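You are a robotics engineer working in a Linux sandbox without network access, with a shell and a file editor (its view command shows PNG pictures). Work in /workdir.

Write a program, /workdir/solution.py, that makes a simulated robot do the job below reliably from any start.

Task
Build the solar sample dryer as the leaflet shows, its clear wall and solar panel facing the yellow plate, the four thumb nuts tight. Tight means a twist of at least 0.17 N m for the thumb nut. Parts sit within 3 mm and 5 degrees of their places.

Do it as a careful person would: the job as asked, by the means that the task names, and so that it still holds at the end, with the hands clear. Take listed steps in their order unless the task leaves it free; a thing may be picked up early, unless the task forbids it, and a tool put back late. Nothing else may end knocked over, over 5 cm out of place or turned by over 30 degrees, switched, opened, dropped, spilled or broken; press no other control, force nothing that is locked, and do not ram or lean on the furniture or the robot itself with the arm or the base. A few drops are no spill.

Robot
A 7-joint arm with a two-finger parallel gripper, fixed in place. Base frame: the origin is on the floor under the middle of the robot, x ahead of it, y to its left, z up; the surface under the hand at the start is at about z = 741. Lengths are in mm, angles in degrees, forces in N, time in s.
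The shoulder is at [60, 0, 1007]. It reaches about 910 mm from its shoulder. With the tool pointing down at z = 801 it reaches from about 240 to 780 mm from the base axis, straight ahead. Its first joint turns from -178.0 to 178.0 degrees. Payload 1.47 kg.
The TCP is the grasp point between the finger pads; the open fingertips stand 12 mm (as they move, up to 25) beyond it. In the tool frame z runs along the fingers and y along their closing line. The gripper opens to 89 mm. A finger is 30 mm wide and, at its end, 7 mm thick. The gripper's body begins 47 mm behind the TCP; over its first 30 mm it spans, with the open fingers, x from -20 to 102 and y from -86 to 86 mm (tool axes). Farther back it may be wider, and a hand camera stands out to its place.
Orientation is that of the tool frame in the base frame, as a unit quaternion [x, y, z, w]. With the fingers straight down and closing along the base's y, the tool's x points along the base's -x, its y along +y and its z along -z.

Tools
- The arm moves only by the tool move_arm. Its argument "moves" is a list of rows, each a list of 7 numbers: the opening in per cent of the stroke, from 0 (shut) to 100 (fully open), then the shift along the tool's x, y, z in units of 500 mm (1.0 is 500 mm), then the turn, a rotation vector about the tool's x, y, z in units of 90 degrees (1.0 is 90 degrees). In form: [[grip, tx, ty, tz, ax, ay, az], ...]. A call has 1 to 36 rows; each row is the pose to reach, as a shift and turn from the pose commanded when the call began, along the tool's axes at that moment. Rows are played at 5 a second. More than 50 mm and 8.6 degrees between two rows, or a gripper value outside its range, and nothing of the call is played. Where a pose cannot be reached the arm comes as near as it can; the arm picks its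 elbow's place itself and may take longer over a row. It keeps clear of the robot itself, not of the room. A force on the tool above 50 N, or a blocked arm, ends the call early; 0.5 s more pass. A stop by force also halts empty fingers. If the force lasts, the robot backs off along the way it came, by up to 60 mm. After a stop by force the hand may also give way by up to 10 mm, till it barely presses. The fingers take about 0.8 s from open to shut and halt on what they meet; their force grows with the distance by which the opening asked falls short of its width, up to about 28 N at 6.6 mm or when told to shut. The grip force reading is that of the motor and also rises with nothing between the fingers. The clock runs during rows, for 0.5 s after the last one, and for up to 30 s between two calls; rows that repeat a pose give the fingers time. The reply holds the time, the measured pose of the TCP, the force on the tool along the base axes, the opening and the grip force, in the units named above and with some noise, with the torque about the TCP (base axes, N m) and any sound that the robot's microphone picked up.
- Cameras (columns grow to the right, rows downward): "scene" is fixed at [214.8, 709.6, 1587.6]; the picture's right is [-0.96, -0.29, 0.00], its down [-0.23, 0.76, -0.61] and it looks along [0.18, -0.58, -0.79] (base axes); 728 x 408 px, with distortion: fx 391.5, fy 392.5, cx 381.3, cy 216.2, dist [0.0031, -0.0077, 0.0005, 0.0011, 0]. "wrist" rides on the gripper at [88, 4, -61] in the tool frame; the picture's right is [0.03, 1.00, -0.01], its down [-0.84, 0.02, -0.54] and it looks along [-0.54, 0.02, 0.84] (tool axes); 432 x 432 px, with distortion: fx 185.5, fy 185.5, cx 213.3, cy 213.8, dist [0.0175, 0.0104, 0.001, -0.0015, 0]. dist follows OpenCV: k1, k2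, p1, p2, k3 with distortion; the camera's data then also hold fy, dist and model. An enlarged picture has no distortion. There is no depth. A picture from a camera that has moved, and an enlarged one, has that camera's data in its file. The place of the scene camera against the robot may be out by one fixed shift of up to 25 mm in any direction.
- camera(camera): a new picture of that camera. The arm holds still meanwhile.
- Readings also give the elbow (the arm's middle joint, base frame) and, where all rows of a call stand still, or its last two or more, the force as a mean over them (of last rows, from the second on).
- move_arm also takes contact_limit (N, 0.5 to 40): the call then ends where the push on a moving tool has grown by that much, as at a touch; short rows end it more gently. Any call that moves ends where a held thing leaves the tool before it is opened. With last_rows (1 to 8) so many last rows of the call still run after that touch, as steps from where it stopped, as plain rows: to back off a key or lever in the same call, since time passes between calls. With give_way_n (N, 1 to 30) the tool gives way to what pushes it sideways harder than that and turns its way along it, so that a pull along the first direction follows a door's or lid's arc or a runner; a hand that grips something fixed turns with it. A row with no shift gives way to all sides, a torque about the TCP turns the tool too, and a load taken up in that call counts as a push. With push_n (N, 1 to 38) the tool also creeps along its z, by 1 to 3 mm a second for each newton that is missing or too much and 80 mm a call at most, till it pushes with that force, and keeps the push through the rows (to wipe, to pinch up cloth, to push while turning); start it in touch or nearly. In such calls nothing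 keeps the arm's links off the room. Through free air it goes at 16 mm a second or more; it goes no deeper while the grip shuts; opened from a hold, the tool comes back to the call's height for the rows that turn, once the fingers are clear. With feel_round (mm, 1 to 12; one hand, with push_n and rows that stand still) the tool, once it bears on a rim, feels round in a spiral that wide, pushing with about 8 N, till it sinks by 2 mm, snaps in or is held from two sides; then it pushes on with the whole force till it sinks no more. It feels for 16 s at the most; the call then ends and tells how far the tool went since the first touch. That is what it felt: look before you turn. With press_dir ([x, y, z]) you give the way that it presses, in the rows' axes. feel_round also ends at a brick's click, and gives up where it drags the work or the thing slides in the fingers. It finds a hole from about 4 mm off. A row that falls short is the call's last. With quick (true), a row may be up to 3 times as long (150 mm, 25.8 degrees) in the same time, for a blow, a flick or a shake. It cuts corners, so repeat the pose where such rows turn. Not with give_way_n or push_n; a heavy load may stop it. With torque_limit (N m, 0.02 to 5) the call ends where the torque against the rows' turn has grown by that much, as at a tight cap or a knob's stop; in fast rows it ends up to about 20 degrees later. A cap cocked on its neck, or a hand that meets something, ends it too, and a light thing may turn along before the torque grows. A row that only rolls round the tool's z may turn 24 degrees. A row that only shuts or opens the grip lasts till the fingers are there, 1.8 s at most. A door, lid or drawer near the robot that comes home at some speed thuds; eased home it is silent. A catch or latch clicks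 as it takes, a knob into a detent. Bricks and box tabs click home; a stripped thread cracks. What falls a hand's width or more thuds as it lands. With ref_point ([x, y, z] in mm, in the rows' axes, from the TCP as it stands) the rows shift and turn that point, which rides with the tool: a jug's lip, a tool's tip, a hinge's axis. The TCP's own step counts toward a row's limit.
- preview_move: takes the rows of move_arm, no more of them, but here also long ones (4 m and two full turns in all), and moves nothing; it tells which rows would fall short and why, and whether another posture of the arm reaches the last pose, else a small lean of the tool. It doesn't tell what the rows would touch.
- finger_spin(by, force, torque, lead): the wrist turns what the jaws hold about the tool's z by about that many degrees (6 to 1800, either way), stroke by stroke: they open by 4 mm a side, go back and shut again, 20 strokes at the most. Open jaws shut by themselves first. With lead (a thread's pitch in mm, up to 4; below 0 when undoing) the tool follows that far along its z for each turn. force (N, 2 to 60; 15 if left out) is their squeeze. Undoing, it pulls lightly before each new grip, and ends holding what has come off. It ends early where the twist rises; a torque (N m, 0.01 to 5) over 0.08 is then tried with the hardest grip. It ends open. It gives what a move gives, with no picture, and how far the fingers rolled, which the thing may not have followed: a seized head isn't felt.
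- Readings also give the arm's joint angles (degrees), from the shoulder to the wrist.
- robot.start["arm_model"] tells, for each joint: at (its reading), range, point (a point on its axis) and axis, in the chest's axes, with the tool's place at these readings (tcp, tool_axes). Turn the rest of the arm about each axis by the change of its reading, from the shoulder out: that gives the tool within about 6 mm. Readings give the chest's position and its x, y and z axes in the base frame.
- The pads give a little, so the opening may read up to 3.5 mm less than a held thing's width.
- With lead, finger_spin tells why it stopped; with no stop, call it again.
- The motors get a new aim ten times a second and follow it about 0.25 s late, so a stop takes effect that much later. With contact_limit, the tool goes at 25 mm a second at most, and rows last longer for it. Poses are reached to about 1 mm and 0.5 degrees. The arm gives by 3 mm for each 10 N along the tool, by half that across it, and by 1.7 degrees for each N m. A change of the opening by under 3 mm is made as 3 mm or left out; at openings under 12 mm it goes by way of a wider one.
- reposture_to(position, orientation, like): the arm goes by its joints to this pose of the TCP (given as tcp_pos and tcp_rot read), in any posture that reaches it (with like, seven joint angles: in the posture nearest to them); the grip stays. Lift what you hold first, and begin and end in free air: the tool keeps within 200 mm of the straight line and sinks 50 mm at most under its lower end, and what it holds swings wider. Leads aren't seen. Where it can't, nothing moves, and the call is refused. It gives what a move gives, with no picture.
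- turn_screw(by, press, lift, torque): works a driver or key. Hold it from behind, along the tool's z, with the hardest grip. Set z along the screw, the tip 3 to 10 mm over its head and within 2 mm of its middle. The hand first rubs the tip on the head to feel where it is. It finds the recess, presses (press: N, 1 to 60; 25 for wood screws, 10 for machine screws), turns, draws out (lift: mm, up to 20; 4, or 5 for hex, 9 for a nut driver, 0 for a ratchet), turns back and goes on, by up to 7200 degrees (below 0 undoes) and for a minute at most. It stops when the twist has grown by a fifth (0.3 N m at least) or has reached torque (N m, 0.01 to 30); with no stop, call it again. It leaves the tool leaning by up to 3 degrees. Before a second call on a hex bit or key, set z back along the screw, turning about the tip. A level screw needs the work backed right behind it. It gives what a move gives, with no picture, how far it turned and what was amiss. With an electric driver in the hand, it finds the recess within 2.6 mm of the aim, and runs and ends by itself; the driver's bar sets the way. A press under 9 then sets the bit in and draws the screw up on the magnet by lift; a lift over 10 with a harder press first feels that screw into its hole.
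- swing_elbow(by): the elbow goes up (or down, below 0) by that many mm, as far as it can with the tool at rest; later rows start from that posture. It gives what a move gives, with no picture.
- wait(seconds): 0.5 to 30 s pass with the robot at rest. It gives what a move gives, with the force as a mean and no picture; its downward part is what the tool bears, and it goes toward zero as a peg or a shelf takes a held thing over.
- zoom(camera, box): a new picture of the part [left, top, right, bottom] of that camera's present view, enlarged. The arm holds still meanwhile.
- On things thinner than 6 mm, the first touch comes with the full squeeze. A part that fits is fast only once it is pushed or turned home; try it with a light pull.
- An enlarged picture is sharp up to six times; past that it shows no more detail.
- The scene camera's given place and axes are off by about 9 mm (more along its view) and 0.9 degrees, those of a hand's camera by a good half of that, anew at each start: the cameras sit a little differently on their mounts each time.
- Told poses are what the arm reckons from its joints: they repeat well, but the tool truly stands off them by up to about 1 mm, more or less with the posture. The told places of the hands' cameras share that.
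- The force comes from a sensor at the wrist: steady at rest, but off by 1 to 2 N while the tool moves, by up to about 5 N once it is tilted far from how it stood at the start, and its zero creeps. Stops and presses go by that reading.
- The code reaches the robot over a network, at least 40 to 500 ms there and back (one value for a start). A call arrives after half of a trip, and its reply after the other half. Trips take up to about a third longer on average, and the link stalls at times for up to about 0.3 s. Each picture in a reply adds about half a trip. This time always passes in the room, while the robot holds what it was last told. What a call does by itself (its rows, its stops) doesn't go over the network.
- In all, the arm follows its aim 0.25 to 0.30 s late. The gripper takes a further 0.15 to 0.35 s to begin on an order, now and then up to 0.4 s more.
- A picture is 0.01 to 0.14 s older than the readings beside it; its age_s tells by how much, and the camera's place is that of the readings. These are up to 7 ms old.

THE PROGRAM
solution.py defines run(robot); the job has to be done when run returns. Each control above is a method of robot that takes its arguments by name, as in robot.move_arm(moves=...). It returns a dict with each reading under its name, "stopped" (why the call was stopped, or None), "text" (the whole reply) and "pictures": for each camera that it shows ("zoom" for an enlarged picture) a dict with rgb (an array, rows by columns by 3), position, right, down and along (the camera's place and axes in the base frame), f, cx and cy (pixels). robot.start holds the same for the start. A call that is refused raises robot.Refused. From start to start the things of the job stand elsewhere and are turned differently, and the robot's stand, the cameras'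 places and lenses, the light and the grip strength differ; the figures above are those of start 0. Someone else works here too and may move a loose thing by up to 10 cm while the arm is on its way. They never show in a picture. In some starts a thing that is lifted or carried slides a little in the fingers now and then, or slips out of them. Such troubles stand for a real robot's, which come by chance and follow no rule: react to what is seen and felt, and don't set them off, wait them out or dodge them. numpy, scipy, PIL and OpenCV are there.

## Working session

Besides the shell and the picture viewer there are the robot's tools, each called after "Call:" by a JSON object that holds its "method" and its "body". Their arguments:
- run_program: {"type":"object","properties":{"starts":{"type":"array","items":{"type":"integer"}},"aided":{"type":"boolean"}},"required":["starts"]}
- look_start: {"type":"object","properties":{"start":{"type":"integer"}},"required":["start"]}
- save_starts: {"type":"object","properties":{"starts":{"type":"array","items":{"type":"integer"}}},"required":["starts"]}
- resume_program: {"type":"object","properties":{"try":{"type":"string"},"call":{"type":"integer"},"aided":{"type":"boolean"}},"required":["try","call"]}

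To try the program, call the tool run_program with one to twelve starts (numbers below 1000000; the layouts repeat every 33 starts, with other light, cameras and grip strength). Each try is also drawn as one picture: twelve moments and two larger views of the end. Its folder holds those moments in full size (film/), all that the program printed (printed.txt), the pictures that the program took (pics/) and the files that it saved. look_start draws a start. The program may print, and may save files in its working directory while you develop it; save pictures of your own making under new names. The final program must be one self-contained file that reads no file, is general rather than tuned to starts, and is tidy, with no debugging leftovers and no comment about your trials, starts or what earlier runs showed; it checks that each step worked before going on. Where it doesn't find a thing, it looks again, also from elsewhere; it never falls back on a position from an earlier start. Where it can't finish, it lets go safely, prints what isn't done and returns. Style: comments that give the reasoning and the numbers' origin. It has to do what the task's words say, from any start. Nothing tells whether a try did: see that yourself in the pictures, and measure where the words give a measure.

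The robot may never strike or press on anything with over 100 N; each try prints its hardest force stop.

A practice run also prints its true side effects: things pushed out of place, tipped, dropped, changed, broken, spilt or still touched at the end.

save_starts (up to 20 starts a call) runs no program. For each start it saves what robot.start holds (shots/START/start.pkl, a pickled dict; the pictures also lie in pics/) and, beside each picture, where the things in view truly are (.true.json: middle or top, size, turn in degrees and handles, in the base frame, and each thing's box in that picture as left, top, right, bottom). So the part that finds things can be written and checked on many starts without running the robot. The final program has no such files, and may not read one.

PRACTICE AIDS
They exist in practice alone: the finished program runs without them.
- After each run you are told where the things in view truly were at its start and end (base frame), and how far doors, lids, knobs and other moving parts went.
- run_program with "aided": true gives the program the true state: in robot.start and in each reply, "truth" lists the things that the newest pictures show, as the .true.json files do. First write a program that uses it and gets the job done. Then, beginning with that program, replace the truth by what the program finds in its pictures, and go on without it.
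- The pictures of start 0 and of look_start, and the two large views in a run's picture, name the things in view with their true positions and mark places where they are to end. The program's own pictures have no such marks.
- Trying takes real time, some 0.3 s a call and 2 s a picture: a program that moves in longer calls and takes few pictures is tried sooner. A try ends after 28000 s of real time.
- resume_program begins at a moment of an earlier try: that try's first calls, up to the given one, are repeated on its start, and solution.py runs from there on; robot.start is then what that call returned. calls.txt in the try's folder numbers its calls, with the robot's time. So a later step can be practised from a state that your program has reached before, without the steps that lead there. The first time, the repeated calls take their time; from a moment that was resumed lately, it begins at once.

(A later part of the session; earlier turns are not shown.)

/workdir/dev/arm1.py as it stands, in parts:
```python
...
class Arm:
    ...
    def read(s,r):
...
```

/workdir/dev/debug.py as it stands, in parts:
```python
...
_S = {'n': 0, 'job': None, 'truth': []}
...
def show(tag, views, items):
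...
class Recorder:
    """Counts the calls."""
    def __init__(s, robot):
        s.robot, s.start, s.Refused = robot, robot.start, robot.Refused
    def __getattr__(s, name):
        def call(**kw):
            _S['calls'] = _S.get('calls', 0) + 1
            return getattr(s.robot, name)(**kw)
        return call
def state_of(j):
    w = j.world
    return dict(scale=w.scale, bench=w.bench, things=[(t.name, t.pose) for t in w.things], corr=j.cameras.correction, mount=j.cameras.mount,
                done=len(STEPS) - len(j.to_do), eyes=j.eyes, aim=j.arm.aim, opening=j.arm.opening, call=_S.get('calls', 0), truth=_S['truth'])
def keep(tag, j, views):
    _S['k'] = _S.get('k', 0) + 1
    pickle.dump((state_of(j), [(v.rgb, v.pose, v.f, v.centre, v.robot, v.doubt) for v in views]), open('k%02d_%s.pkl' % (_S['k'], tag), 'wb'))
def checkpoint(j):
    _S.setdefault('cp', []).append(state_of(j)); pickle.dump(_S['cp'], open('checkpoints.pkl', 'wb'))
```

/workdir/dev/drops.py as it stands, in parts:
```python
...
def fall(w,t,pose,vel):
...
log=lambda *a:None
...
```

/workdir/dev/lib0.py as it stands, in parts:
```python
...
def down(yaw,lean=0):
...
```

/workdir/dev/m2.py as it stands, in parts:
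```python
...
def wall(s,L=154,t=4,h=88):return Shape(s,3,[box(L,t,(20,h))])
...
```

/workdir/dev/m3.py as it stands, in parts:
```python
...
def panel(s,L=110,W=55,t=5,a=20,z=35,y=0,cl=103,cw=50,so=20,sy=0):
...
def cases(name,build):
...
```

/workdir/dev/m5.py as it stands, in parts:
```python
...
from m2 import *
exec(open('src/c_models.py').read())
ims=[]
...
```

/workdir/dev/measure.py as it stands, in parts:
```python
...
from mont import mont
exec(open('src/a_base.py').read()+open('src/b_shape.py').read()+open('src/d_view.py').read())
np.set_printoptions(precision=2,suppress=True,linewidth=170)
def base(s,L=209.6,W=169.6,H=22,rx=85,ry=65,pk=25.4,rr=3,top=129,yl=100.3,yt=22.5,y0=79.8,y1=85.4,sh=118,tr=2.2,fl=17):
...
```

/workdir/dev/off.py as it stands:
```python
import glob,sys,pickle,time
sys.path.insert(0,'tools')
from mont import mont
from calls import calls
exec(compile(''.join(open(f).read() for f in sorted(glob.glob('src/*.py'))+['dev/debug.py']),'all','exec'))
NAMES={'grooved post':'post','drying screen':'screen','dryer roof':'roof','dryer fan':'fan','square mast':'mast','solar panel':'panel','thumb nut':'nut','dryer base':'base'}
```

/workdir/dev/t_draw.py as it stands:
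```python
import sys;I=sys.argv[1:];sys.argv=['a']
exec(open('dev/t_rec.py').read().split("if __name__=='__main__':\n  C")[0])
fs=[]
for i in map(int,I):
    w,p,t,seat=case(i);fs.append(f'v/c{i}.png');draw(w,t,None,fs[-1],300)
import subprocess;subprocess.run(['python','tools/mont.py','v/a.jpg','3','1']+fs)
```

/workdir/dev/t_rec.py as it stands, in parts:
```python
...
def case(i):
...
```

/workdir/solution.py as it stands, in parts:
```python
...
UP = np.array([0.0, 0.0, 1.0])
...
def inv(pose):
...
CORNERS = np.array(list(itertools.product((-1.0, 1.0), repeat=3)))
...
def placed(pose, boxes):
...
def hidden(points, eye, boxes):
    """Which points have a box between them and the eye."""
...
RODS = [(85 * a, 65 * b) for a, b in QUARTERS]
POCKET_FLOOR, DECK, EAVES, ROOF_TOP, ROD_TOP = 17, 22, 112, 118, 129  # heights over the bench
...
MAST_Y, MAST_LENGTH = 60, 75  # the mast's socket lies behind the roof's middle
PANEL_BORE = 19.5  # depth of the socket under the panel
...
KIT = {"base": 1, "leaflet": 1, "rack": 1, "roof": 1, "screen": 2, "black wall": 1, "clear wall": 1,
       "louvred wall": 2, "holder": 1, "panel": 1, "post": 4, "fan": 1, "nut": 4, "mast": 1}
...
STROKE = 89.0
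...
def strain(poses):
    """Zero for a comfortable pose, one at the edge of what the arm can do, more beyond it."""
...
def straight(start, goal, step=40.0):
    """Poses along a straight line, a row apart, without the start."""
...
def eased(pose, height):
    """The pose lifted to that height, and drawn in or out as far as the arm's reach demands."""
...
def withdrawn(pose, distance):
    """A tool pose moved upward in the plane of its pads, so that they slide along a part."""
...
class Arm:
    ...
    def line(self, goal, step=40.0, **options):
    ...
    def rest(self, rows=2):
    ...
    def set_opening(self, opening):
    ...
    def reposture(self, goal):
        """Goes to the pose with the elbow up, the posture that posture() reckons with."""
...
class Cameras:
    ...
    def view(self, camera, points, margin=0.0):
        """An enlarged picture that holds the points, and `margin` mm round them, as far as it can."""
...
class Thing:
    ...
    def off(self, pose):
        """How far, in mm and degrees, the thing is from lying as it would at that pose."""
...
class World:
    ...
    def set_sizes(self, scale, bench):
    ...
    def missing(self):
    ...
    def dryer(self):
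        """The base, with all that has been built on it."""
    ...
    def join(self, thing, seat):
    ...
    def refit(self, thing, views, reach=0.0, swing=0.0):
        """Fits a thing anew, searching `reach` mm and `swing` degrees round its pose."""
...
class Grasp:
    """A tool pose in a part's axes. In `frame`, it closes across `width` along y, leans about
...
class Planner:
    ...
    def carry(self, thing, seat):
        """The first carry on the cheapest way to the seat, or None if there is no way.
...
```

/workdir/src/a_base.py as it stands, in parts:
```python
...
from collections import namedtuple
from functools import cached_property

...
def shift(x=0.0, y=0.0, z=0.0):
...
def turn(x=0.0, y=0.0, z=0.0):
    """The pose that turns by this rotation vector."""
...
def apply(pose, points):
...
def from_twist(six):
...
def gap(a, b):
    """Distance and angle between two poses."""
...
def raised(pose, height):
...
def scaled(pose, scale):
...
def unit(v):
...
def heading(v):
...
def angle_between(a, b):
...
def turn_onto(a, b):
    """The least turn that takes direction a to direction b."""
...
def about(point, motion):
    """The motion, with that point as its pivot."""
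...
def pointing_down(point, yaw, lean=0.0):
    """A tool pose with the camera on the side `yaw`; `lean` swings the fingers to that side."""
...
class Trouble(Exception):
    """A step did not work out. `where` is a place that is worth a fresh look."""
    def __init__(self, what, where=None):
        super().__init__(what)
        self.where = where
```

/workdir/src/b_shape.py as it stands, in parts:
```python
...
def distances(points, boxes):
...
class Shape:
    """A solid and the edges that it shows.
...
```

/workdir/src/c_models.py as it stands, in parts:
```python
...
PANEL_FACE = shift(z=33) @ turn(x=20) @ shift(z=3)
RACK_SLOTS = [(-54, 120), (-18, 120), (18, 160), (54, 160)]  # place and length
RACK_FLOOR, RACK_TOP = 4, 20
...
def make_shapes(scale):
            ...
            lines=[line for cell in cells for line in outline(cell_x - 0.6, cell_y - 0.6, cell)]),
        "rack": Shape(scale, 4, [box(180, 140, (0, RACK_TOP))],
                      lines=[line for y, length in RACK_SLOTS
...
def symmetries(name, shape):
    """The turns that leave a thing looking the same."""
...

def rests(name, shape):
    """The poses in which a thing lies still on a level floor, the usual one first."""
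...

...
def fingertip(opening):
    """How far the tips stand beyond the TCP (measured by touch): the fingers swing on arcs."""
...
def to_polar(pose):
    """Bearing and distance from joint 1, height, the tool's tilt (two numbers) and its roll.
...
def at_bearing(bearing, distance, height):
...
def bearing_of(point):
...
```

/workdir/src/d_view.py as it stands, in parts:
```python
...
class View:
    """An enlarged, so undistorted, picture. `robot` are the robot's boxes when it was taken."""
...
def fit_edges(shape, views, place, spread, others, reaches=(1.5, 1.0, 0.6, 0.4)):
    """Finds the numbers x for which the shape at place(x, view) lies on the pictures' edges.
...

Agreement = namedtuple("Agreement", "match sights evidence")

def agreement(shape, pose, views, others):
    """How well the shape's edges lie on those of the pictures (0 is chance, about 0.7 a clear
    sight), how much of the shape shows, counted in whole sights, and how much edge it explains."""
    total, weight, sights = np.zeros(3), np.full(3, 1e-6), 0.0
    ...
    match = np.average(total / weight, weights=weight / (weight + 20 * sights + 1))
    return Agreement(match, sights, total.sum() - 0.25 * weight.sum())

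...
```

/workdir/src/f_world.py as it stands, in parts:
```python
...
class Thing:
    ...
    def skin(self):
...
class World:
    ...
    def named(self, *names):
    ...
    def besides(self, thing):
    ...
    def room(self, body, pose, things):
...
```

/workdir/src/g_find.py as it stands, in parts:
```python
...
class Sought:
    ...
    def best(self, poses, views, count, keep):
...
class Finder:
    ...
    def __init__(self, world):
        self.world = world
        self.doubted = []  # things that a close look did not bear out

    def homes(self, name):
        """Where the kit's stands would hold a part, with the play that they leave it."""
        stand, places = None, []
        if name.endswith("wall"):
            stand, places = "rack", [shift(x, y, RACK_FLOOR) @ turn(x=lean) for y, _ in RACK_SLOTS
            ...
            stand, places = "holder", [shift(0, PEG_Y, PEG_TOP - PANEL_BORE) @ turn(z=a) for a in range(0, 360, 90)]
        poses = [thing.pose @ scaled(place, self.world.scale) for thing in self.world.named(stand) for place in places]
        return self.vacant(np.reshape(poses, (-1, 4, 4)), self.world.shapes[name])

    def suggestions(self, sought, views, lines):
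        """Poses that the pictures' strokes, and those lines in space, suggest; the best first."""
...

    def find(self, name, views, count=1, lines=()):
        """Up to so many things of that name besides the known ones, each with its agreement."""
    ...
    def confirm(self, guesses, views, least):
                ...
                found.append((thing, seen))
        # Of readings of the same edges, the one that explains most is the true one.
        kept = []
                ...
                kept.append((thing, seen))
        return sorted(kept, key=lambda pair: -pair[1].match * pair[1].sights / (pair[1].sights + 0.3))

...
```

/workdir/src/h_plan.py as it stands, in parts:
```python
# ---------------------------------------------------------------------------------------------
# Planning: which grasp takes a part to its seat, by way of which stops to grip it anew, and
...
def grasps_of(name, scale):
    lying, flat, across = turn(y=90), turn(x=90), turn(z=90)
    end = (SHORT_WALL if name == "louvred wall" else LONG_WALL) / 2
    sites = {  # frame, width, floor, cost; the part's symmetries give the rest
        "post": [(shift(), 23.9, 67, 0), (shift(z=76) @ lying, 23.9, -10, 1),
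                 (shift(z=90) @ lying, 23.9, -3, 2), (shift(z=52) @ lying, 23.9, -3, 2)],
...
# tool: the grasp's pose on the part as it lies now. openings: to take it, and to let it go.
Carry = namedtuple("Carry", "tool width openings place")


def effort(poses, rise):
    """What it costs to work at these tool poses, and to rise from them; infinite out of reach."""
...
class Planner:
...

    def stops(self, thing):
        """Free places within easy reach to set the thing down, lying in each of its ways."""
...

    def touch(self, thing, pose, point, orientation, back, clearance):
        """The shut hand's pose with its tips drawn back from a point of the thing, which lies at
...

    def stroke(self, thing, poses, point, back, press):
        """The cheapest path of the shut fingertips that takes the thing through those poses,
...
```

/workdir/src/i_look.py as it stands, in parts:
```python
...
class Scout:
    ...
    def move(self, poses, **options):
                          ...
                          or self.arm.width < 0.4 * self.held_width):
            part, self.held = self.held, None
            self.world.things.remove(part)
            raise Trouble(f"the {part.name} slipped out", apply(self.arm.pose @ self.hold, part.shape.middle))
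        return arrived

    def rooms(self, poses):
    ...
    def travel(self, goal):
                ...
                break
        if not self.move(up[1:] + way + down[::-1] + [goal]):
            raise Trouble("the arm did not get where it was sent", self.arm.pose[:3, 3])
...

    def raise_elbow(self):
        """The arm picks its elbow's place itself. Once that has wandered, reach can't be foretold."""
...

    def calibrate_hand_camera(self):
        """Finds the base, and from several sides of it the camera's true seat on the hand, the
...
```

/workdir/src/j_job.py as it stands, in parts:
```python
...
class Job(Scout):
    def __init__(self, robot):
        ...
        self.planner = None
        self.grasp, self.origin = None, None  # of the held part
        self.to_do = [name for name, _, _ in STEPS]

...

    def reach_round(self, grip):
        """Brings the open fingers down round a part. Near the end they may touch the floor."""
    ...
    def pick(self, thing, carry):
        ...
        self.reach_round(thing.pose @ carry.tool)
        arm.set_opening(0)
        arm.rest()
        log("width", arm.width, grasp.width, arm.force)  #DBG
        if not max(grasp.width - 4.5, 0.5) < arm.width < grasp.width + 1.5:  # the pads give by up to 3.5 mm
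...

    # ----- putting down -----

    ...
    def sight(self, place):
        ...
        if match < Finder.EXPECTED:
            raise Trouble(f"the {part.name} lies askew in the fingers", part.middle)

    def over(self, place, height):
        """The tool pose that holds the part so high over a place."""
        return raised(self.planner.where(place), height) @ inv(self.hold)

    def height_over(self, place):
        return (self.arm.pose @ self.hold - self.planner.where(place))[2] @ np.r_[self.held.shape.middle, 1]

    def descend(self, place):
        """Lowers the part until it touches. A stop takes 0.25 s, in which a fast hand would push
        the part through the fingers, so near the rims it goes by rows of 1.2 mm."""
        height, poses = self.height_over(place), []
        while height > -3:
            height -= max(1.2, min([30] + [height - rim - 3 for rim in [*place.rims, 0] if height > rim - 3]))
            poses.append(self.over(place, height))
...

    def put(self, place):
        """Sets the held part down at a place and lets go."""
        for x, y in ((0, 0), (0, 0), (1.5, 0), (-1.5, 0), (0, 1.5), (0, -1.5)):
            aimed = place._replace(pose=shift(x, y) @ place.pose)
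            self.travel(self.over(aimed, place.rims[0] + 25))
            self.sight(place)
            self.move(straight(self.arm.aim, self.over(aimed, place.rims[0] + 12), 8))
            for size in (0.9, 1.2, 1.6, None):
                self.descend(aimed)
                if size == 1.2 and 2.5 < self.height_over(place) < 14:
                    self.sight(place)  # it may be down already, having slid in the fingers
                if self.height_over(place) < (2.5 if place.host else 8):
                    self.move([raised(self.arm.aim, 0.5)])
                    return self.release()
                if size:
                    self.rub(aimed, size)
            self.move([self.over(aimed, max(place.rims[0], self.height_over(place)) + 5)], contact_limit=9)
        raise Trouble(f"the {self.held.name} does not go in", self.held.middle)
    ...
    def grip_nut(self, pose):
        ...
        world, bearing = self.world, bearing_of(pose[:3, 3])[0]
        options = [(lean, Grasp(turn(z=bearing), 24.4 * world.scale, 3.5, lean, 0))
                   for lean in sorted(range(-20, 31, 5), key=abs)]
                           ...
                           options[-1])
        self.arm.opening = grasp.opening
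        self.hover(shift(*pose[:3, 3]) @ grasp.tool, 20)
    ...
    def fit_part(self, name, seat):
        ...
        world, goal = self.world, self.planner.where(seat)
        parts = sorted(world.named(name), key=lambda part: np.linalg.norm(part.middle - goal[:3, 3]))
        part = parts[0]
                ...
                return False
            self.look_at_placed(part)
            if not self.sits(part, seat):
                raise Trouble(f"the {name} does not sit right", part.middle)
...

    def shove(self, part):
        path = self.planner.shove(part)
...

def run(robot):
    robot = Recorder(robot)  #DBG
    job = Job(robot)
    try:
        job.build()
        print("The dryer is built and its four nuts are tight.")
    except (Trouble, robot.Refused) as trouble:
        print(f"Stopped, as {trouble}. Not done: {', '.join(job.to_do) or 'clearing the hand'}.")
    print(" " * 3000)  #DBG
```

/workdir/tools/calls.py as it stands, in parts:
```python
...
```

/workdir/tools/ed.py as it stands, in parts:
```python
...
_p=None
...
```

```bash
cd /workdir && PYTHONPATH=tools python - <<'E'
from ed import *
f('src/c_models.py')
cut('def rests(','# -------','''def lying(shape, up):
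    """The pose in which a shape touches a level floor with that direction of its own upward."""
    pose = turn_onto(up, UP)
    return raised(pose, -apply(pose, shape.skin)[:, 2].min())


def rests(name, shape):
    """The poses in which a thing lies still on a level floor, the usual one first."""
    kind, side = name.split()[-1], (0, 1, 0)
    ups = {"wall": [side], "post": [side], "mast": [side],
           "screen": [side, -UP], "nut": [side, -UP], "fan": [side, -UP],
           "panel": [(0, -0.92, 0.39), (0, 0.8, 0.6), -PANEL_FACE[:3, 2],  # the faces of its convex hull
                     (0.41, 0, 0.91), (-0.41, 0, 0.91), (0.57, -0.28, 0.77), (-0.57, -0.28, 0.77)]}
    return [shift()] * (kind != "wall") + [lying(shape, up) for up in ups.get(kind, [])]


''')
rep('''        "rack": Shape(''','''        "rod": Shape(scale, 0.6, cylinders=[(0, 0, 2.7, -9, -1.5)], circles=[(0, 0, 0, 2.1)]),  # its tip
        "rack": Shape(''')
f('src/h_plan.py')
rep("    lying, flat, across = ","    over, flat, across = ")
t=open('src/h_plan.py').read().replace('@ lying,','@ over,');open('src/h_plan.py','w').write(t)
cut('    def stops(','    def touch(','''    def free_spots(self, thing):
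        """A few points of the bench, within easy reach, that have room for the thing."""
        spots = np.array([at_bearing(bearing, distance, self.world.bench)
                          for bearing in range(-80, 120, 4) for distance in range(400, 640, 30)])
        boxes = [b for other in self.world.besides(thing) for b in other.boxes]
        spare = np.minimum(distances(spots + 15 * UP, boxes), [2 * self.inland(spot) for spot in spots])
        merit = np.minimum(spare - thing.shape.radius, 70) - 0.04 * np.linalg.norm(spots - thing.middle, axis=1)
        for _ in range(4):
            yield (spot := spots[merit.argmax()])
            merit[np.linalg.norm(spots - spot, axis=1) < 90] = -np.inf

    def bench_places(self, thing, lies):
        """Free places to set the thing down, lying in each of those ways."""
        shape, others = thing.shape, self.world.besides(thing)
        poses = [shift(*spot) @ turn(z=yaw) @ shift(*-apply(lie, shape.middle)[:2]) @ lie
                 for spot in self.free_spots(thing) for lie in lies for yaw in range(0, 360, 30)]
        return [Place(None, pose, [0]) for pose in poses if self.world.room(shape, raised(pose, 8), others) > 7]

    def rack_places(self, wall):
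        """Free slots, in which a wall can stand as usual or on its end."""
        world, size, places = self.world, wall.shape.size, []
        on_end = shift(z=size[0] / 2) @ turn(y=90) @ shift(*-wall.shape.middle)
        for rack, (y, length) in itertools.product(world.named("rack"), RACK_SLOTS):
            slot = scaled(shift(0, y, RACK_FLOOR), world.scale)
            middle = apply(rack.pose @ slot, wall.shape.middle)
            if all(np.linalg.norm(other.middle - middle) > 20 for other in world.besides(wall)):
                places += [Place("rack", pose, [(RACK_TOP - RACK_FLOOR) * world.scale])
                           for pose in [slot @ on_end] + [slot] * int(length * world.scale > size[0])]
        return places

    def next_move(self, thing, seat):
        """What comes first on the thing's way to its seat: a Carry, a Shove or, failing both, None."""
        goals, shoves = [seat], self.shoves(thing)
        if thing.name == "panel" and thing.pose[2, 2] < -0.5:
            # It lies on its face. Stood on its edge, and 10 degrees beyond, it sinks onto its socket.
            goals = self.bench_places(thing, [lying(thing.shape, turn(x=100)[:3, 2])])
        if goals and (move := self.route(thing, shoves, goals)):
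            return move
        spot = next(self.free_spots(thing))
        shoves.sort(key=lambda shove: (shove.cost > self.CARRY, np.linalg.norm(shove.poses[-1][:3, 3] - spot)))
        return next((done for shove in shoves if (done := self.stroke(thing, shove))), None)

    def route(self, thing, shoves, goals):
        """The first move on the cheapest way to one of the goals, or None if there is no way.

        Places are the nodes of a graph, and a grasp that works at two of them links them. Room for
        the hand is slow to reckon, so it is checked only along the way that looks best so far.
        """
        others, turns = self.world.besides(thing), symmetries(thing.name, thing.shape)
        grasps, tools = self.grasps(thing)
        starts = [Place(None, pose, [0]) for pose in [thing.pose] + [shove.poses[-1] for shove in shoves]]
        places = starts + goals + self.bench_places(thing, rests(thing.name, thing.shape))
        places += self.rack_places(thing) if thing.name.endswith("wall") else []
        # Over the bench, a part may be let go a few millimetres early, if the fingers touch first.
        poses = [[self.where(place) for place in places],
                 [raised(self.where(place), 0 if place.host else 5) for place in places]]
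        costs = np.array([[self.rough_costs(grasps, pose @ tools, place.rims[0] + 25)
                           for pose, place in zip(some, places)] for some in poses])
        costs[1, :len(starts)] = np.inf
        outset = np.r_[0, [shove.cost for shove in shoves], np.full(len(places) - len(starts), np.inf)]
        openings = {}  # of the uses that have been checked: (take or put, place, grasp, turn)
        while True:
            (take, put), total, came = costs.min(3), outset, []
            for _ in range(4):  # at most so many carries
                held = total[:, None] + take
                arrived = held.min(0) + put + self.CARRY
                came.append((held.argmin(0), arrived.argmin(1)))
                total = np.minimum(outset, arrived.min(1))
            node, uses = len(starts) + total[len(starts):][:len(goals)].argmin(), []
            if total[node] == np.inf:
                return None
            while node >= len(starts):
                sources, by = came.pop()
                g = by[node]
                uses = [(k, n, g, costs[k, n, g].argmin()) for k, n in enumerate((sources[g], node))] + uses
                node = sources[g]
            unchecked = set(uses) - set(openings)
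            for use in unchecked:
                k, n, g, s = use
                cost, openings[use] = self.opening_for(poses[k][n] @ tools[g, s], grasps[g].width, others)
                costs[use] += cost
            if unchecked:
                continue
            log("plan", thing.name, [(int(n), int(g), round(costs[k, n, g, s], 1), to_polar(poses[k][n] @ tools[g, s]).round()) for k, n, g, s in uses])  #DBG
            if node == 0:
                (_, _, g, first), (_, n, _, second) = uses[:2]
                place = places[n]._replace(pose=places[n].pose @ turns[second] @ inv(turns[first]))
                return Carry(tools[g, first], grasps[g].width, [openings[use] for use in uses[:2]], place)
            if shove := self.stroke(thing, shoves[node - 1]):
                return shove
            outset[node] = np.inf

''')
cut('    def stroke(',None,'''    def stroke(self, thing, shove):
        """The shove with the easiest path of the shut fingertips that does it, or None."""
        others, poses, back = self.world.besides(thing), shove.poses, shove.back
        bearing, way = bearing_of(thing.middle)[0], (poses[-1] - poses[0]) @ np.r_[shove.points[0], 1]
        turns = np.array([turn(z=side) @ turn(y=-lean) @ pointing_down([0, 0, 0], heading(way) - side + roll)
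                          for lean in range(0, 60, 10) for side in bearing + np.arange(0, 360, 30 if lean else 360)
                          for roll in range(0, 360, 90)])
        for point in shove.points:
            efforts = np.max([effort(shift(*apply(pose, point) + 25 * back) @ turns @ shift(z=-fingertip(0)), 40)
                              for pose in poses], 0)
            for k in np.argsort(efforts)[:np.isfinite(efforts).sum()]:
                path = [self.touch(thing, poses[0], point, turns[k], back, 5)]
                if np.isfinite(effort(path[0], 40) + self.crowding(path[0], 0, self.world.things)):
                    path += [self.touch(thing, pose, point, turns[k], back, -0.5) for pose in poses]
                    if all(np.isfinite(effort(pose, 0) + self.crowding(pose, 0, others)) for pose in path):
                        return shove._replace(path=np.array(path))
        return None

    def righting(self, panel):
        """A fingertip on the raised side of a tipped panel rolls it over the rim of its socket;
        from a tilt of 17 degrees on it falls upright by itself."""
        scale, tilt = self.world.scale, angle_between(panel.pose[:3, 2], UP)
        uphill = unit(panel.pose[2, :3] * [1, 1, 0])
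        rim, axis = apply(panel.pose, -9.5 * scale * uphill), unit(np.cross(panel.pose[:3, 2], UP))
        point = scale * apply(PANEL_FACE, np.clip(60 * uphill, [-45, -20, 0], [45, 20, 0])) - 3 * UP
        poses = [about(rim, turn(*axis * angle)) @ panel.pose for angle in np.linspace(0, tilt - 8, 16)]
        return Shove(poses, [point], UP, self.CARRY, None)

    def shoves(self, thing):
        """The ways to slide or swing a thing that keep it on the bench and off the others."""
        world, others, shoves = self.world, self.world.besides(thing), []
        if thing.name == "panel" and 20 < angle_between(thing.pose[:3, 2], UP) < 90:
            shoves.append(self.righting(thing))
        long_side = max(thing.pose[:3, :3].T * thing.shape.size[:, None] * [1, 1, 0], key=np.linalg.norm)
        slides = [(np.r_[apply(turn(z=angle), distance * unit(long_side)), 0, 0, 0], 0, distance / 50)
                  for angle in range(0, 360, 30) for distance in (35, 80)]
        swings = [(np.r_[0, 0, 0, 0, 0, angle], lever, abs(angle) / 60)
                  for angle in (-60, -35, 35, 60) for lever in (-0.4, 0.4) if thing.shape.radius > 35]
        if thing.name == "panel" and thing.pose[2, 2] > 0.98:
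            slides = []  # it would topple off its socket
        low, high = thing.skin[:, 2].min(), thing.skin[:, 2].max()
        levels = [low + 18] if not slides else np.arange(low + 1.2, high - 2, max(5, (high - low) / 5))
        for twist, lever, cost in slides + swings:
            poses = [about(thing.middle, from_twist(twist * k)) @ thing.pose for k in np.linspace(0, 1, 7)]
            rooms = [world.room(thing.shape, raised(pose, 4), others) for pose in poses]
            inland = self.inland(apply(poses[-1], thing.shape.middle))
            if min(rooms) > min(rooms[0], 3) - 1 and inland > min(self.inland(thing.middle) - 1, 20):
                points = apply(inv(thing.pose), [[*(thing.middle + lever * long_side)[:2], z] for z in levels])
                back = unit(apply(poses[0], points[0]) - apply(poses[-1], points[0]))
                shoves.append(Shove(poses, points, back, 2 * self.CARRY + cost, None))
        return shoves
''')
rep('''Carry = namedtuple("Carry", "tool width openings place")
''','''Carry = namedtuple("Carry", "tool width openings place")
# The thing goes through `poses`, touched from the side `back` of one of `points` (in its own axes).
Shove = namedtuple("Shove", "poses points back cost path")
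''')
E
cat > dev/t_rec2.py <<'E'
"""t_rec2.py case numbers | all part nparts: iterate the planner with toy physics for settling."""
import sys;I=sys.argv[1:];sys.argv=['a']
exec(open('dev/drops.py').read().split("log=lambda")[0]);exec("D="+open('dev/t_rec.py').read().split("if __name__=='__main__':\n  C")[0].split("\nD=")[1])
L=[];log=lambda *a:L.append(a);ok=tot=0
for i in (range(int(I[1]),len(D),int(I[2])) if I[0]=='all' else map(int,I)):
    w,p,t,seat=case(i);t0=time.time();s='';d='r%.0f tilt %.0f'%(bearing_of(t.middle)[1],angle_between(t.pose[:3,2],UP))
    for _ in range(9):
        m=p.next_move(t,seat)
        if m is None:s+=' NONE';break
        if isinstance(m,Shove):s+='R' if m.cost==3 else 's';t.pose=fall(w,t,raised(m.poses[-1],1),0*UP)
        else:
            s+='c'
            if m.place.host=='base':ok+=1;break
            t.pose=p.where(m.place) if m.place.host else fall(w,t,p.where(m.place),0*UP)
    else:s+=' LOOP'
    tot+=1
    if set(s)!={'c'} or time.time()-t0>20:print(i,t.name,d,s,'%.0fs'%(time.time()-t0),flush=True)
print(ok,tot)
E
export OMP_NUM_THREADS=1 OPENBLAS_NUM_THREADS=1; (timeout 560 python dev/t_rec2.py 8 28 72 104 132 148 248 296 308 452 528 > v/r0.txt 2>&1 &  timeout 560 python dev/t_rec2.py 11 99 147 239 263 363 411 455 559 0 1 2 > v/r1.txt 2>&1; wait); cat v/r0.txt v/r1.txt
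```

```text
8 black wall r570 tilt 106 ssccc 2s
28 panel r655 tilt 160 cRc 6s
72 louvred wall r631 tilt 53 ssccc 56s
104 screen r342 tilt 180 sssssssss LOOP 7s
132 louvred wall r670 tilt 105  NONE 1s
148 panel r701 tilt 160 cRc 5s
248 black wall r695 tilt 25 sc 5s
296 panel r743 tilt 66 Rc 3s
308 louvred wall r476 tilt 24 sc 32s
452 louvred wall r566 tilt 72  NONE 1s
528 panel r567 tilt 160 ccRc 9s
8 11
11 louvred wall r494 tilt 24 scc 38s
99 black wall r552 tilt 90 ss NONE 5s
147 mast r607 tilt 90 sc 7s
239 panel r747 tilt 160 scRc 9s
263 nut r440 tilt 0  NONE 173s
363 black wall r586 tilt 106 sccc 2s
411 panel r622 tilt 66 Rsc 6s
455 louvred wall r571 tilt 90 sssssssss LOOP 12s
559 panel r655 tilt 53 Rc 4s
9 12
```

```bash
cd /workdir && PYTHONPATH=tools python - <<'E'
from ed import *
f('src/g_find.py')
rep('''        self.doubted = []  # things that a close look did not bear out
''','''        self.doubted = []  # things that a close look did not bear out
        self.let_go = None  # the part that last left the fingers, as it was then
''')
cut('''        poses = [thing.pose @ scaled(place''','    def suggestions','''        poses = [thing.pose @ scaled(place, world.scale) for thing in world.named(stand) for place in places]
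        poses = list(self.vacant(np.reshape(poses, (-1, 4, 4)), world.shapes[name]))
        if self.let_go and self.let_go.name == name:  # a rod, a groove or a socket may have guided its fall
            falls = [raised(self.let_go.pose, -d) for d in np.arange(-4, self.let_go.skin[:, 2].min() - world.bench, 2)]
            poses += [pose for pose in falls if world.room(world.shapes[name], pose, world.things) < 1]
        return np.reshape(poses, (-1, 4, 4))

''')
rep('''        stand, places = None, []
''','''        world, stand, places = self.world, None, []
''')
cut('    def find(self','        # Of readings of the same','''    def find(self, name, views, count, lines):
        """Up to so many things of that name besides the known ones, each with its agreement."""
        shapes, at_home = self.world.shapes, []
        # A short wall would fit on a long one's edges and the other way round, so both are tried.
        for rival in (name, "black wall" if name == "louvred wall" else "louvred wall")[:1 + name.endswith("wall")]:
            sought = Sought(rival, shapes[rival])
            poses = sought.distinct(sought.best(self.homes(rival), views, 160, 120), 10)
            at_home += [Thing(rival, shapes[rival], pose) for pose in poses]
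        found = [(thing, seen) for thing, seen in self.confirm(at_home, [], views) if thing.name == name]
        if len(found) < count or lines:
            sought = Sought(name, shapes[name])
            poses = sought.distinct(self.suggestions(sought, views, lines), 3 * count + 6)
            found = self.confirm([thing for thing, _ in found], [Thing(name, shapes[name], p) for p in poses], views)
        if _S.get("verbose"): log("  cand", name, *["|" * (k == count) + "%.2f/%.1f" % s[:2] for k, (t, s) in enumerate(found[:count + 2])])  #DBG
        return found[:count]

    def confirm(self, at_home, astray, views):
        """Those of the guessed things that hold up when they are fitted; the surest first."""
        world, found = self.world, []
        for thing in at_home + astray:
            seen = world.refit(thing, self.showing(thing, views))
            doubts = sum(other.name == thing.name and max(other.off(thing.pose)) < 6 for other in self.doubted)
            if doubts < 3 and seen.sureness > (self.EXPECTED if thing in at_home else self.FOUND):
                # A thing rests on something, and doesn't pass through any but its stand.
                if thing in at_home or abs(world.room(thing.shape, thing.pose, world.things)) < 3.5:
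                    found.append((thing, seen))
''')
rep("-pair[1].match * pair[1].sights / (pair[1].sights + 0.3))","-pair[1].sureness)")
f('src/d_view.py')
rep('"match sights evidence")','"match sights sureness evidence")')
rep("Agreement(match, sights, total","Agreement(match, sights, match * sights / (sights + 0.3), total")
rep('''how much of the shape shows, counted in whole sights, and how much edge it explains."""''','''how much of the shape shows, counted in whole sights, the two in one number, and how
    much edge the shape explains."""''')
f('src/i_look.py')
rep('''            part, self.held = self.held, None
            self.world.things.remove(part)
            raise Trouble(f"the {part.name} slipped out", apply(self.arm.pose @ self.hold, part.shape.middle))
        return arrived
''','''            part = self.part_with()
            self.world.things.remove(part)
            raise Trouble(f"the {part.name} slipped out", part.middle)
        return arrived

    def part_with(self):
        part, self.held = self.held, None
        part.pose = self.arm.pose @ self.hold
        self.finder.let_go = copy.copy(part)
        return part
''')
rep('''        if not self.move(up[1:] + way + down[::-1] + [goal]):''','''        sabotage(self, up[1:] + way + down[::-1] + [goal])  #DBG
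        if not self.move(up[1:] + way + down[::-1] + [goal]):''')
cut('    def raise_elbow','    def calibrate_hand','''    def vantage(self, eye, target):
        """An easy tool pose with the camera at `eye`, in which the hand hides little round the target."""
        ring, hand = target + 90 * CORNERS * [1, 1, 0.3], self.cameras.hand(STROKE)

        def cost(pose):
            seen = apply(inv(pose @ self.cameras.mount), ring)
            lost = (np.abs(seen[:, :2]).max(1) > seen[:, 2]) | hidden(ring, eye, placed(pose, hand))
            return (lost.mean() + strain(pose)**4 + angle_between(seen.mean(0), UP) / 200
                    + abs(to_polar(pose)[5]) / 600)

        return min((self.place_camera(eye, bearing_of(eye)[0] + roll, lean)
                    for roll in ticks(90, 30) for lean in range(0, 50, 8)), key=cost)

    def raise_elbow(self, aloft=False):
        """The arm picks its elbow's place itself. Once that has wandered, reach can't be foretold."""
        if abs(self.arm.joints[2]) > 25 or abs(self.arm.joints[4]) > 125:
            log("reposture", self.arm.joints)  #DBG
            bearing = to_polar(self.arm.aim)[0]
            high = self.place_camera(at_bearing(bearing, 500, self.world.bench + 420), bearing, 23)
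            if self.world.things and not aloft:
                with suppress(Trouble):  # with its elbow astray, the arm may fall a little short
                    self.travel(high)
            self.arm.reposture(high)

    def sweep(self, bearings, distance, height, lean, margin):
        """Pictures of the bench from an arc round the robot."""
        views = []
        for bearing in bearings:
            self.raise_elbow(aloft=bool(views))
            self.travel(self.place_camera(at_bearing(bearing, distance, self.world.bench + height), bearing, lean))
            views.append(self.cameras.view("wrist", at_bearing(bearing, distance, self.world.bench), margin))
            views[-1].doubt = 0.5  # the arm's own error changes along the arc
        return views

    def survey(self, fallen=False):
        """Takes stock of all that lies within reach."""
        self.arm.opening = STROKE
        views = (self.sweep(np.linspace(105, -75, 10), 400, 410, -5, 205)
                 + self.sweep(np.linspace(-75, 105, 15), 660, 450, 23, 245))
        keep("survey", self, views)  #DBG
        self.finder.take_stock(views, fallen)

    def look_round(self, point):
        """Takes stock within 190 mm of a place, from its four sides and from above."""
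        self.arm.opening = STROKE
        target, (bearing, distance), views = np.r_[point[:2], self.world.bench + 40], bearing_of(point), []
        for aside, out in ((-85, -70), (-85, 70), (0, 0), (85, 70), (85, -70)):
            eye = at_bearing(bearing + np.degrees(aside / max(distance, 300)), np.clip(distance, 310, 650) + out,
                             self.world.bench + 365)
            self.hover(raised(self.vantage(eye, target), -30), 30)
            views.append(self.cameras.view("wrist", target, 175))
            views[-1].doubt = 0.3
        views += [self.cameras.view(camera, target, 150) for camera in self.eyes[1:]]
        keep("round", self, views)  #DBG
        self.finder.take_stock(views, fallen=True)
        show("round", views[2::3], self.world.things)  #DBG

    def search(self, names):
        """Looks in ever more places until nothing of those names is missing."""
        sides = [lambda x=x, y=y: self.world.named("base") and self.look_round(apply(self.world.dryer.pose, [x, y, 0]))
                 for x, y in ((170, 0), (0, 150), (-170, 0), (0, -150))]  # the dryer hides what lies beside it
        looks = [lambda: self.survey(fallen=True), *sides]
        while missing := [name for name in names if name in self.world.missing()]:
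            if not looks:
                raise Hopeless(f"the {missing[0]} was not found")
            self.raise_elbow()
            looks.pop(0)()

''')
f('src/a_base.py')
rep('from functools','from contextlib import suppress\nfrom functools')
rep('''        self.where = where
''','''        self.where = where


class Hopeless(Exception):
    """The job can't be finished."""
''')
f('src/j_job.py')
rep('''TIGHT = ''','''# The rods have play in the roof, and the mast in its socket, so their tips are measured on their
# own: the shape, and its height over the seat of the part that goes onto it.
PINS = {"nut": ("rod", ROD_TOP - ROOF_TOP - THREAD), "panel": ("mast", PANEL_BORE - MAST_LENGTH)}
TIGHT = ''')
rep("self.grasp, self.origin = None, None","self.carry, self.origin = None, None")
cut('    def reach_round','        arm.set_opening(0)\n        arm.rest()','''    def reach_round(self, *way):
        """Brings the open fingers down round a part. Near the end they may touch the floor."""
        self.move(list(way), contact_limit=6)
        if gap(way[-1], self.arm.pose)[0] > 2.5:
            raise Trouble("the fingers met something", way[-1][:3, 3])

    def edge_in(self, thing, grip, play):
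        """The way round a part that is nearly as wide as the fingers open: one finger goes down
        beside it first and pushes it into line, and then the other one swings down."""
        ways = []
        for side in (-1, 1):
            tip = [0, side * STROKE / 2, fingertip(STROKE)]
            ways.append([grip @ shift(0, side * (y - play / 2), z) @ about(tip, turn(x=side * tilt))
                         for y, z, tilt in ((3, -15, 7), (3, -1, 7), (-1.5, -1, 7), (-2.5, -1, 0), (-2.5, 0, 0))])
        return min(ways, key=lambda way: strain(way[1])**4 + min(
            9, self.planner.crowding(way[1], STROKE, self.world.besides(thing))))

    def pick(self, thing, carry):
        arm, play = self.arm, carry.openings[0] - carry.width
        arm.opening = carry.openings[0]
        self.look_closely(thing, carry.tool)
        grip = thing.pose @ carry.tool
        self.reach_round(*[withdrawn(grip, 25), grip] if play > 5 else self.edge_in(thing, grip, play))
''')
cut('        log("width"','    # ----- putting down','''        log("width", arm.width, carry.width, arm.force)  #DBG
        if not max(carry.width - 4.5, 0.5) < arm.width < carry.width + 1.5:  # the pads give by up to 3.5 mm
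            arm.set_opening(carry.openings[0])
            raise Trouble(f"the fingers did not shut squarely on the {thing.name}", thing.middle)
        # The pads centre and align the part; along them it stays where it was.
        x, _, z = (inv(arm.pose) @ grip)[:3, 3]
        self.held, self.hold, self.held_width = thing, shift(x, 0, z) @ inv(carry.tool), arm.width
        self.carry, self.origin = carry, Place(None, thing.pose, [20])
        # A wall that leans in its slot is drawn out along it.
        out = withdrawn(arm.aim, 25) if abs(grip[2, 1]) < 0.15 else raised(arm.aim, 25)
        if not self.move([out], contact_limit=9):
            self.release()
            raise Trouble(f"the {thing.name} is caught", thing.middle)

    def release(self):
        self.part_with()
        self.arm.set_opening(self.carry.openings[1])
        self.arm.rest()
        self.arm.line(withdrawn(self.arm.aim, 25), 9)

''')
rep('''            raise Trouble(f"the {part.name} lies askew in the fingers", part.middle)
''','''            raise Trouble(f"the {part.name} lies askew in the fingers", part.middle)
        return views

    def pin_offset(self, seat, views):
        """How far the tip that the held part goes onto stands off its due place, in the base's axes."""
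        if seat.host != "base" or self.held.name not in PINS:
            return np.zeros(2)
        (name, height), base = PINS[self.held.name], self.world.dryer
        pin, foot = self.world.shapes[name], shift(*seat.pose[:3, 3] + height * self.world.scale * UP)
        x, share = fit_edges(pin, views, lambda x, _: base.pose @ foot @ from_twist(x),
                             (0.7, 0.7, 0.1, 1.5, 1.5, 1.5), self.held.boxes, (2, 1.2, 0.8, 0.5))
        tip = pin.skin[:, 2].max() * UP
        log("pin", x, share); show("pin", views, [Thing(name, pin, base.pose @ foot @ from_twist(x))])  #DBG
        return apply(from_twist(x), tip)[:2] * (share > 0.2)
''')
cut('    def put(self','                if size:','''    def put(self, place):
        """Sets the held part down at a place and lets go."""
        # A nut that is let go on the rod's tip falls off, and it has only 5 mm to go.
        delicate = self.held.name == "nut" and place.host
        for retry in ((0, 0), (0, 0), (1.2, 0), (-1.2, 0), (0, 1.2), (0, -1.2)):
            self.travel(self.over(place, place.rims[0] + 25))
            aimed = place._replace(pose=shift(*self.pin_offset(place, self.sight(place)) + retry) @ place.pose)
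            self.move(straight(self.arm.aim, self.over(aimed, place.rims[0] + 12), 8))
            for size in (0.9, 1.2, 1.6, None):
                self.descend(aimed)
                height = self.height_over(place)
                if (size == 1.2 and 2.5 < height < 14) or (delicate and height < 2.5):
                    self.sight(place)  # it may have slid in the fingers
                if self.height_over(place) < (1.2 if delicate else 2.5 if place.host else 8):
                    self.move([raised(self.arm.aim, 0.5)])
                    return self.release()
''')
rep("Grasp(turn(z=bearing), 24.4 * world.scale, 3.5, lean, 0)","Grasp(turn(z=bearing), 24.4 * world.scale, 3.5, lean)")
rep("self.arm.opening = grasp.opening","self.arm.opening = grasp.width + 15")
cut('        parts = sorted(world.named(name)','            self.look_at_placed(part)\n            if not','''        parts = sorted(world.named(name), key=lambda part: (  # a fallen one may lie in the others' way
            part.off(shift())[1] < 50 and part.skin[:, 2].min() < world.bench + 8,
            np.linalg.norm(part.middle - goal[:3, 3])))
        part = parts[0]
        if part.off(goal)[0] > 10 or not self.sits(part, seat):
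            part, move = next(((p, m) for p in parts if (m := self.planner.next_move(p, seat))), (part, None))
            if move is None:
                raise Trouble(f"the {name} can't be got at", part.middle)
            if isinstance(move, Shove):
                self.shove(part, move)
                return False
            self.pick(part, move)
            self.put(move.place)
            if move.place.host != "base":
                return False
''')
rep("part.off(shift())[1] < 50 and","abs(part.pose[2, 2]) > 0.98 and")
cut('    def shove(self','def run(','''    def shove(self, part, shove):
        path = inv(part.pose) @ shove.path  # it rides with the part, so that a close look corrects it
        self.arm.opening = STROKE
        self.look_closely(part, path[0])
        self.arm.set_opening(0)
        self.hover(part.pose @ path[0], 10)
        self.reach_round(part.pose @ path[0])
        self.move(list(part.pose @ path), contact_limit=10)
        log("shoved", part.name, self.arm.force, self.arm.reply["stopped"])  #DBG
        self.move([shift(*6 * shove.back) @ self.arm.aim], contact_limit=10)
        self.world.things.remove(part)
        self.move(straight(self.arm.aim, eased(self.arm.aim, self.arm.aim[2, 3] + 100), 20))
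        self.suspect = apply(shove.poses[-1], part.shape.middle)

    def persist(self, action, *needed):
        """Repeats an action until it is done, taking stock after each trouble."""
        last = "it took too many moves"
        for _ in range(20):
            checkpoint(self)  #DBG
            try:
                if self.suspect is not None and self.planner:
                    point, self.suspect = self.suspect, None
                    self.raise_elbow()
                    self.look_round(point)
                self.search(needed)
                self.raise_elbow()
                if action() is not False:
                    return
            except (Trouble, self.robot.Refused) as trouble:
                troubled(trouble)  #DBG
                last, self.suspect = str(trouble), getattr(trouble, "where", None)
                self.put_back()
                self.arm.line(eased(self.arm.aim, self.world.bench + 200), 20)
        raise Hopeless(last)

    def build(self):
        world = self.world
        self.persist(self.calibrate_hand_camera)
        self.persist(self.survey)
        self.planner = Planner(world, self.cameras)
        self.persist(self.calibrate_scene_camera, "base")
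        self.follow_leaflet()

    def follow_leaflet(self):
        world = self.world
        while self.to_do:
            name, pose, rims = self.to_do[0]
            log("STEP", name)  #DBG
            seat = Place("base", scaled(pose, world.scale), [rim * world.scale for rim in rims])
            self.persist(lambda: self.fit_part(name, seat), name, "base")
            if name == "nut" and not world.wanted["nut"]:
                for x, y in RODS:  # tightening one nut may have eased another
                    self.persist(lambda: self.tighten(world.dryer.pose @ scaled(shift(x, y, ROOF_TOP), world.scale)), "base")
            self.to_do.pop(0)
        self.hover(self.arm.aim, 80)


''')
rep("self.to_do = [name for name, _, _ in STEPS]","self.suspect = None  # a place where things may no longer be as they were seen\n        self.to_do = list(STEPS)")
cut('def run(',None,'''def run(robot):
    robot = Recorder(robot)  #DBG
    job = Job(robot)
    resume(job)  #DBG
    try:
        job.build()
        print("The dryer is built and its four nuts are tight.")
    except (Hopeless, Trouble, robot.Refused) as reason:
        left = ", ".join(name for name, _, _ in job.to_do) or "clearing the hand"
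        print(f"Stopped, as {reason}. Not done: {left}.")
    print(" " * 3000)  #DBG
''')
f('dev/debug.py')
cut('def state_of',None,'''def state_of(j):
    w = j.world; g = j.finder.let_go
    return dict(scale=w.scale, bench=w.bench, things=[(t.name, t.pose) for t in w.things], corr=dict(j.cameras.correction), mount=j.cameras.mount,
                done=sum(KIT.values()) - sum(w.wanted.values()), eyes=list(j.eyes), aim=j.arm.aim, opening=j.arm.opening, call=_S.get('calls', 0), truth=_S['truth'],
                suspect=j.suspect, let_go=g and (g.name, g.pose), time=j.arm.reply['time'], ground=j.planner and j.planner.ground,
                lenses={k: {**{q: v[q] for q in ('position', 'right', 'down', 'along', 'f', 'cx', 'cy')}, 'shape': v['rgb'].shape} for k, v in j.cameras.lenses.items()})
def world_from(s, w=None):
    w = w or World(); w.set_sizes(s['scale'], s['bench']); w.things = [Thing(n, w.shapes[n], p) for n, p in s['things']]
    for n, p, _ in STEPS[:s['done']]:
        w.things.append(Thing(n, w.shapes[n], p)); w.join(w.things[-1], scaled(raised(p, -THREAD * (n == 'nut')), w.scale))
    return w
def keep(tag, j, views):
    _S['k'] = _S.get('k', 0) + 1; log('keep', _S['k'], tag)
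    pickle.dump((state_of(j), [(v.rgb, v.pose, v.f, v.centre, v.robot, v.doubt) for v in views]), open('k%02d_%s.pkl' % (_S['k'], tag), 'wb'))
def checkpoint(j):
    _S.setdefault('cp', []).append(state_of(j)); pickle.dump(_S['cp'], open('checkpoints.pkl', 'wb'))
    if _S.get('calls', 0) - _S.get('calls0', 0) > _S.get('max_calls', 1200) or _S.get('troubles', 0) > _S.get('max_troubles', 8) or len(STEPS) - len(j.to_do) >= _S.get('last', 99):
        raise Hopeless('DEV CAP')
def troubled(t):
    log('TROUBLE', t); _S['troubles'] = _S.get('troubles', 0) + ('slipped' not in str(t))
def sabotage(j, path):
    """Lets go of the part on purpose, somewhere on the way, once in each of the listed steps."""
    k = len(STEPS) - len(j.to_do)
    if j.held and k in _S.get('drops', []):
        _S['drops'].remove(k); rng = np.random.default_rng(int(j.world.scale * 1e6) + k + _S.get('seed', 0))
        if rng.random() > _S.get('p', 1): return
        path = [j.arm.aim] + path; path = [p for a, b in zip(path, path[1:]) if gap(a, b)[0] > 1 for p in straight(a, b, 5)]
        n = rng.integers(len(path)); j.move(path[:n][::-6][::-1]); log('SABOTAGE', j.held.name, n, len(path))
        j.arm.set_opening(min(STROKE, j.held_width + 10)); j.arm.rest(); j.move = j.move
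        part = j.part_with(); j.world.things.remove(part)
        raise Trouble(f"the {part.name} slipped out", part.middle)
def resume(j):
    if 'resume' in _S:
        s = pickle.loads(_S['resume']); w = world_from(s, j.world); c = j.cameras
        c.correction, c.mount, c.mounts = s['corr'], s['mount'], [s['mount']] * 40
        j.eyes, j.suspect, j.to_do, j.arm.aim, j.arm.opening = s['eyes'], s['suspect'], j.to_do[s['done']:], s['aim'], s['opening']
        if s['let_go']: j.finder.let_go = Thing(s['let_go'][0], w.shapes[s['let_go'][0]], s['let_go'][1])
        j.planner = Planner(w, c); j.planner.ground = s['ground']; j.build = j.follow_leaflet; _S['calls'] = _S['calls0'] = s['call']
''')
rep('''robot.start, robot.Refused
''','''robot.start, robot.Refused
        if 'resume' in _S:
            s.start = {**s.start, 'pictures': {k: {**v, 'rgb': np.zeros(v['shape'])} for k, v in pickle.loads(_S['resume'])['lenses'].items()}}
            if 'tcp_pos' not in s.start: s.start = {**robot.wait(seconds=.5), 'pictures': s.start['pictures']}
''')
E
cat > tools/build.py <<'E'
"""build.py [final] [extra.py] [key=value ...] [resume=RUN_startN:index]: concatenates src/*.py into solution.py; 'final' strips #DBG lines.
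keys (dev): drops=[steps] p= seed= max_calls= max_troubles= last=step"""
import sys,glob,pickle
args=sys.argv[1:];final='final' in args;extra=[a for a in args if a.endswith('.py')]
files=sorted(glob.glob('src/*.py'))+([] if final else ['dev/debug.py'])+extra
t=''.join(open(f).read().rstrip('\n')+'\n\n\n' for f in files).rstrip('\n')+'\n'
for k,v in (a.split('=') for a in args if '=' in a):
    if k=='resume':
        r,i=v.split(':');C=pickle.load(open(f'runs/{r}/checkpoints.pkl','rb'));s=min(C,key=lambda s:abs(s['time']-float(i)));v=repr(pickle.dumps(s));print('try',r,'call',s['call'],'time',s['time'],'done',s['done'])
    t+=f'_S["{k}"] = {v}\n'
if final:t=''.join(l for l in t.splitlines(True) if '#DBG' not in l)
compile(t,'solution.py','exec');open('solution.py','w').write(t);print(len(t.splitlines()),'lines')
E
sed -i 's/resume=RUN_startN:index/resume=RUN_startN:simtime/' tools/build.py
cat >> dev/off.py <<'E'
def load(path):
    """k*.pkl -> state, world, finder, views"""
    s,raw=pickle.load(open(path,'rb'));w=world_from(s);F=Finder(w);V=[]
    if s.get('let_go'):F.let_go=Thing(s['let_go'][0],w.shapes[s['let_go'][0]],s['let_go'][1])
    for rgb,P,f,c,robot,doubt in raw:V.append(View(dict(rgb=rgb,position=P[:3,3],right=P[:3,0],down=P[:3,1],along=P[:3,2],f=f,cx=c[0]+.5,cy=c[1]+.5),np.eye(4),robot,doubt))
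    return s,w,F,V
E
python tools/build.py && python -m pyflakes solution.py 2>&1 | head; python - <<'E'
exec(open('/workdir/dev/off.py').read())
_S['verbose']=1
s,w,F,V=load('runs/017_start8/k02_round.pkl');F.let_go=Thing('post',w.shapes['post'],raised(w.dryer.pose@scaled(STEPS[0][1],w.scale),71.6))
t0=time.time();F.take_stock(V,True);print(time.time()-t0)
E
```

```text
2150 lines
python3.13: No module named pyflakes
   0.0   cand post 0.68/4.1
   0.0 found post [(array([611., 301., 813.]), 0, array([0.68, 4.05]))]
7.132493257522583
```

```bash
cd /workdir
python tools/build.py max_calls=900 max_troubles=4
```

```text
2152 lines
```

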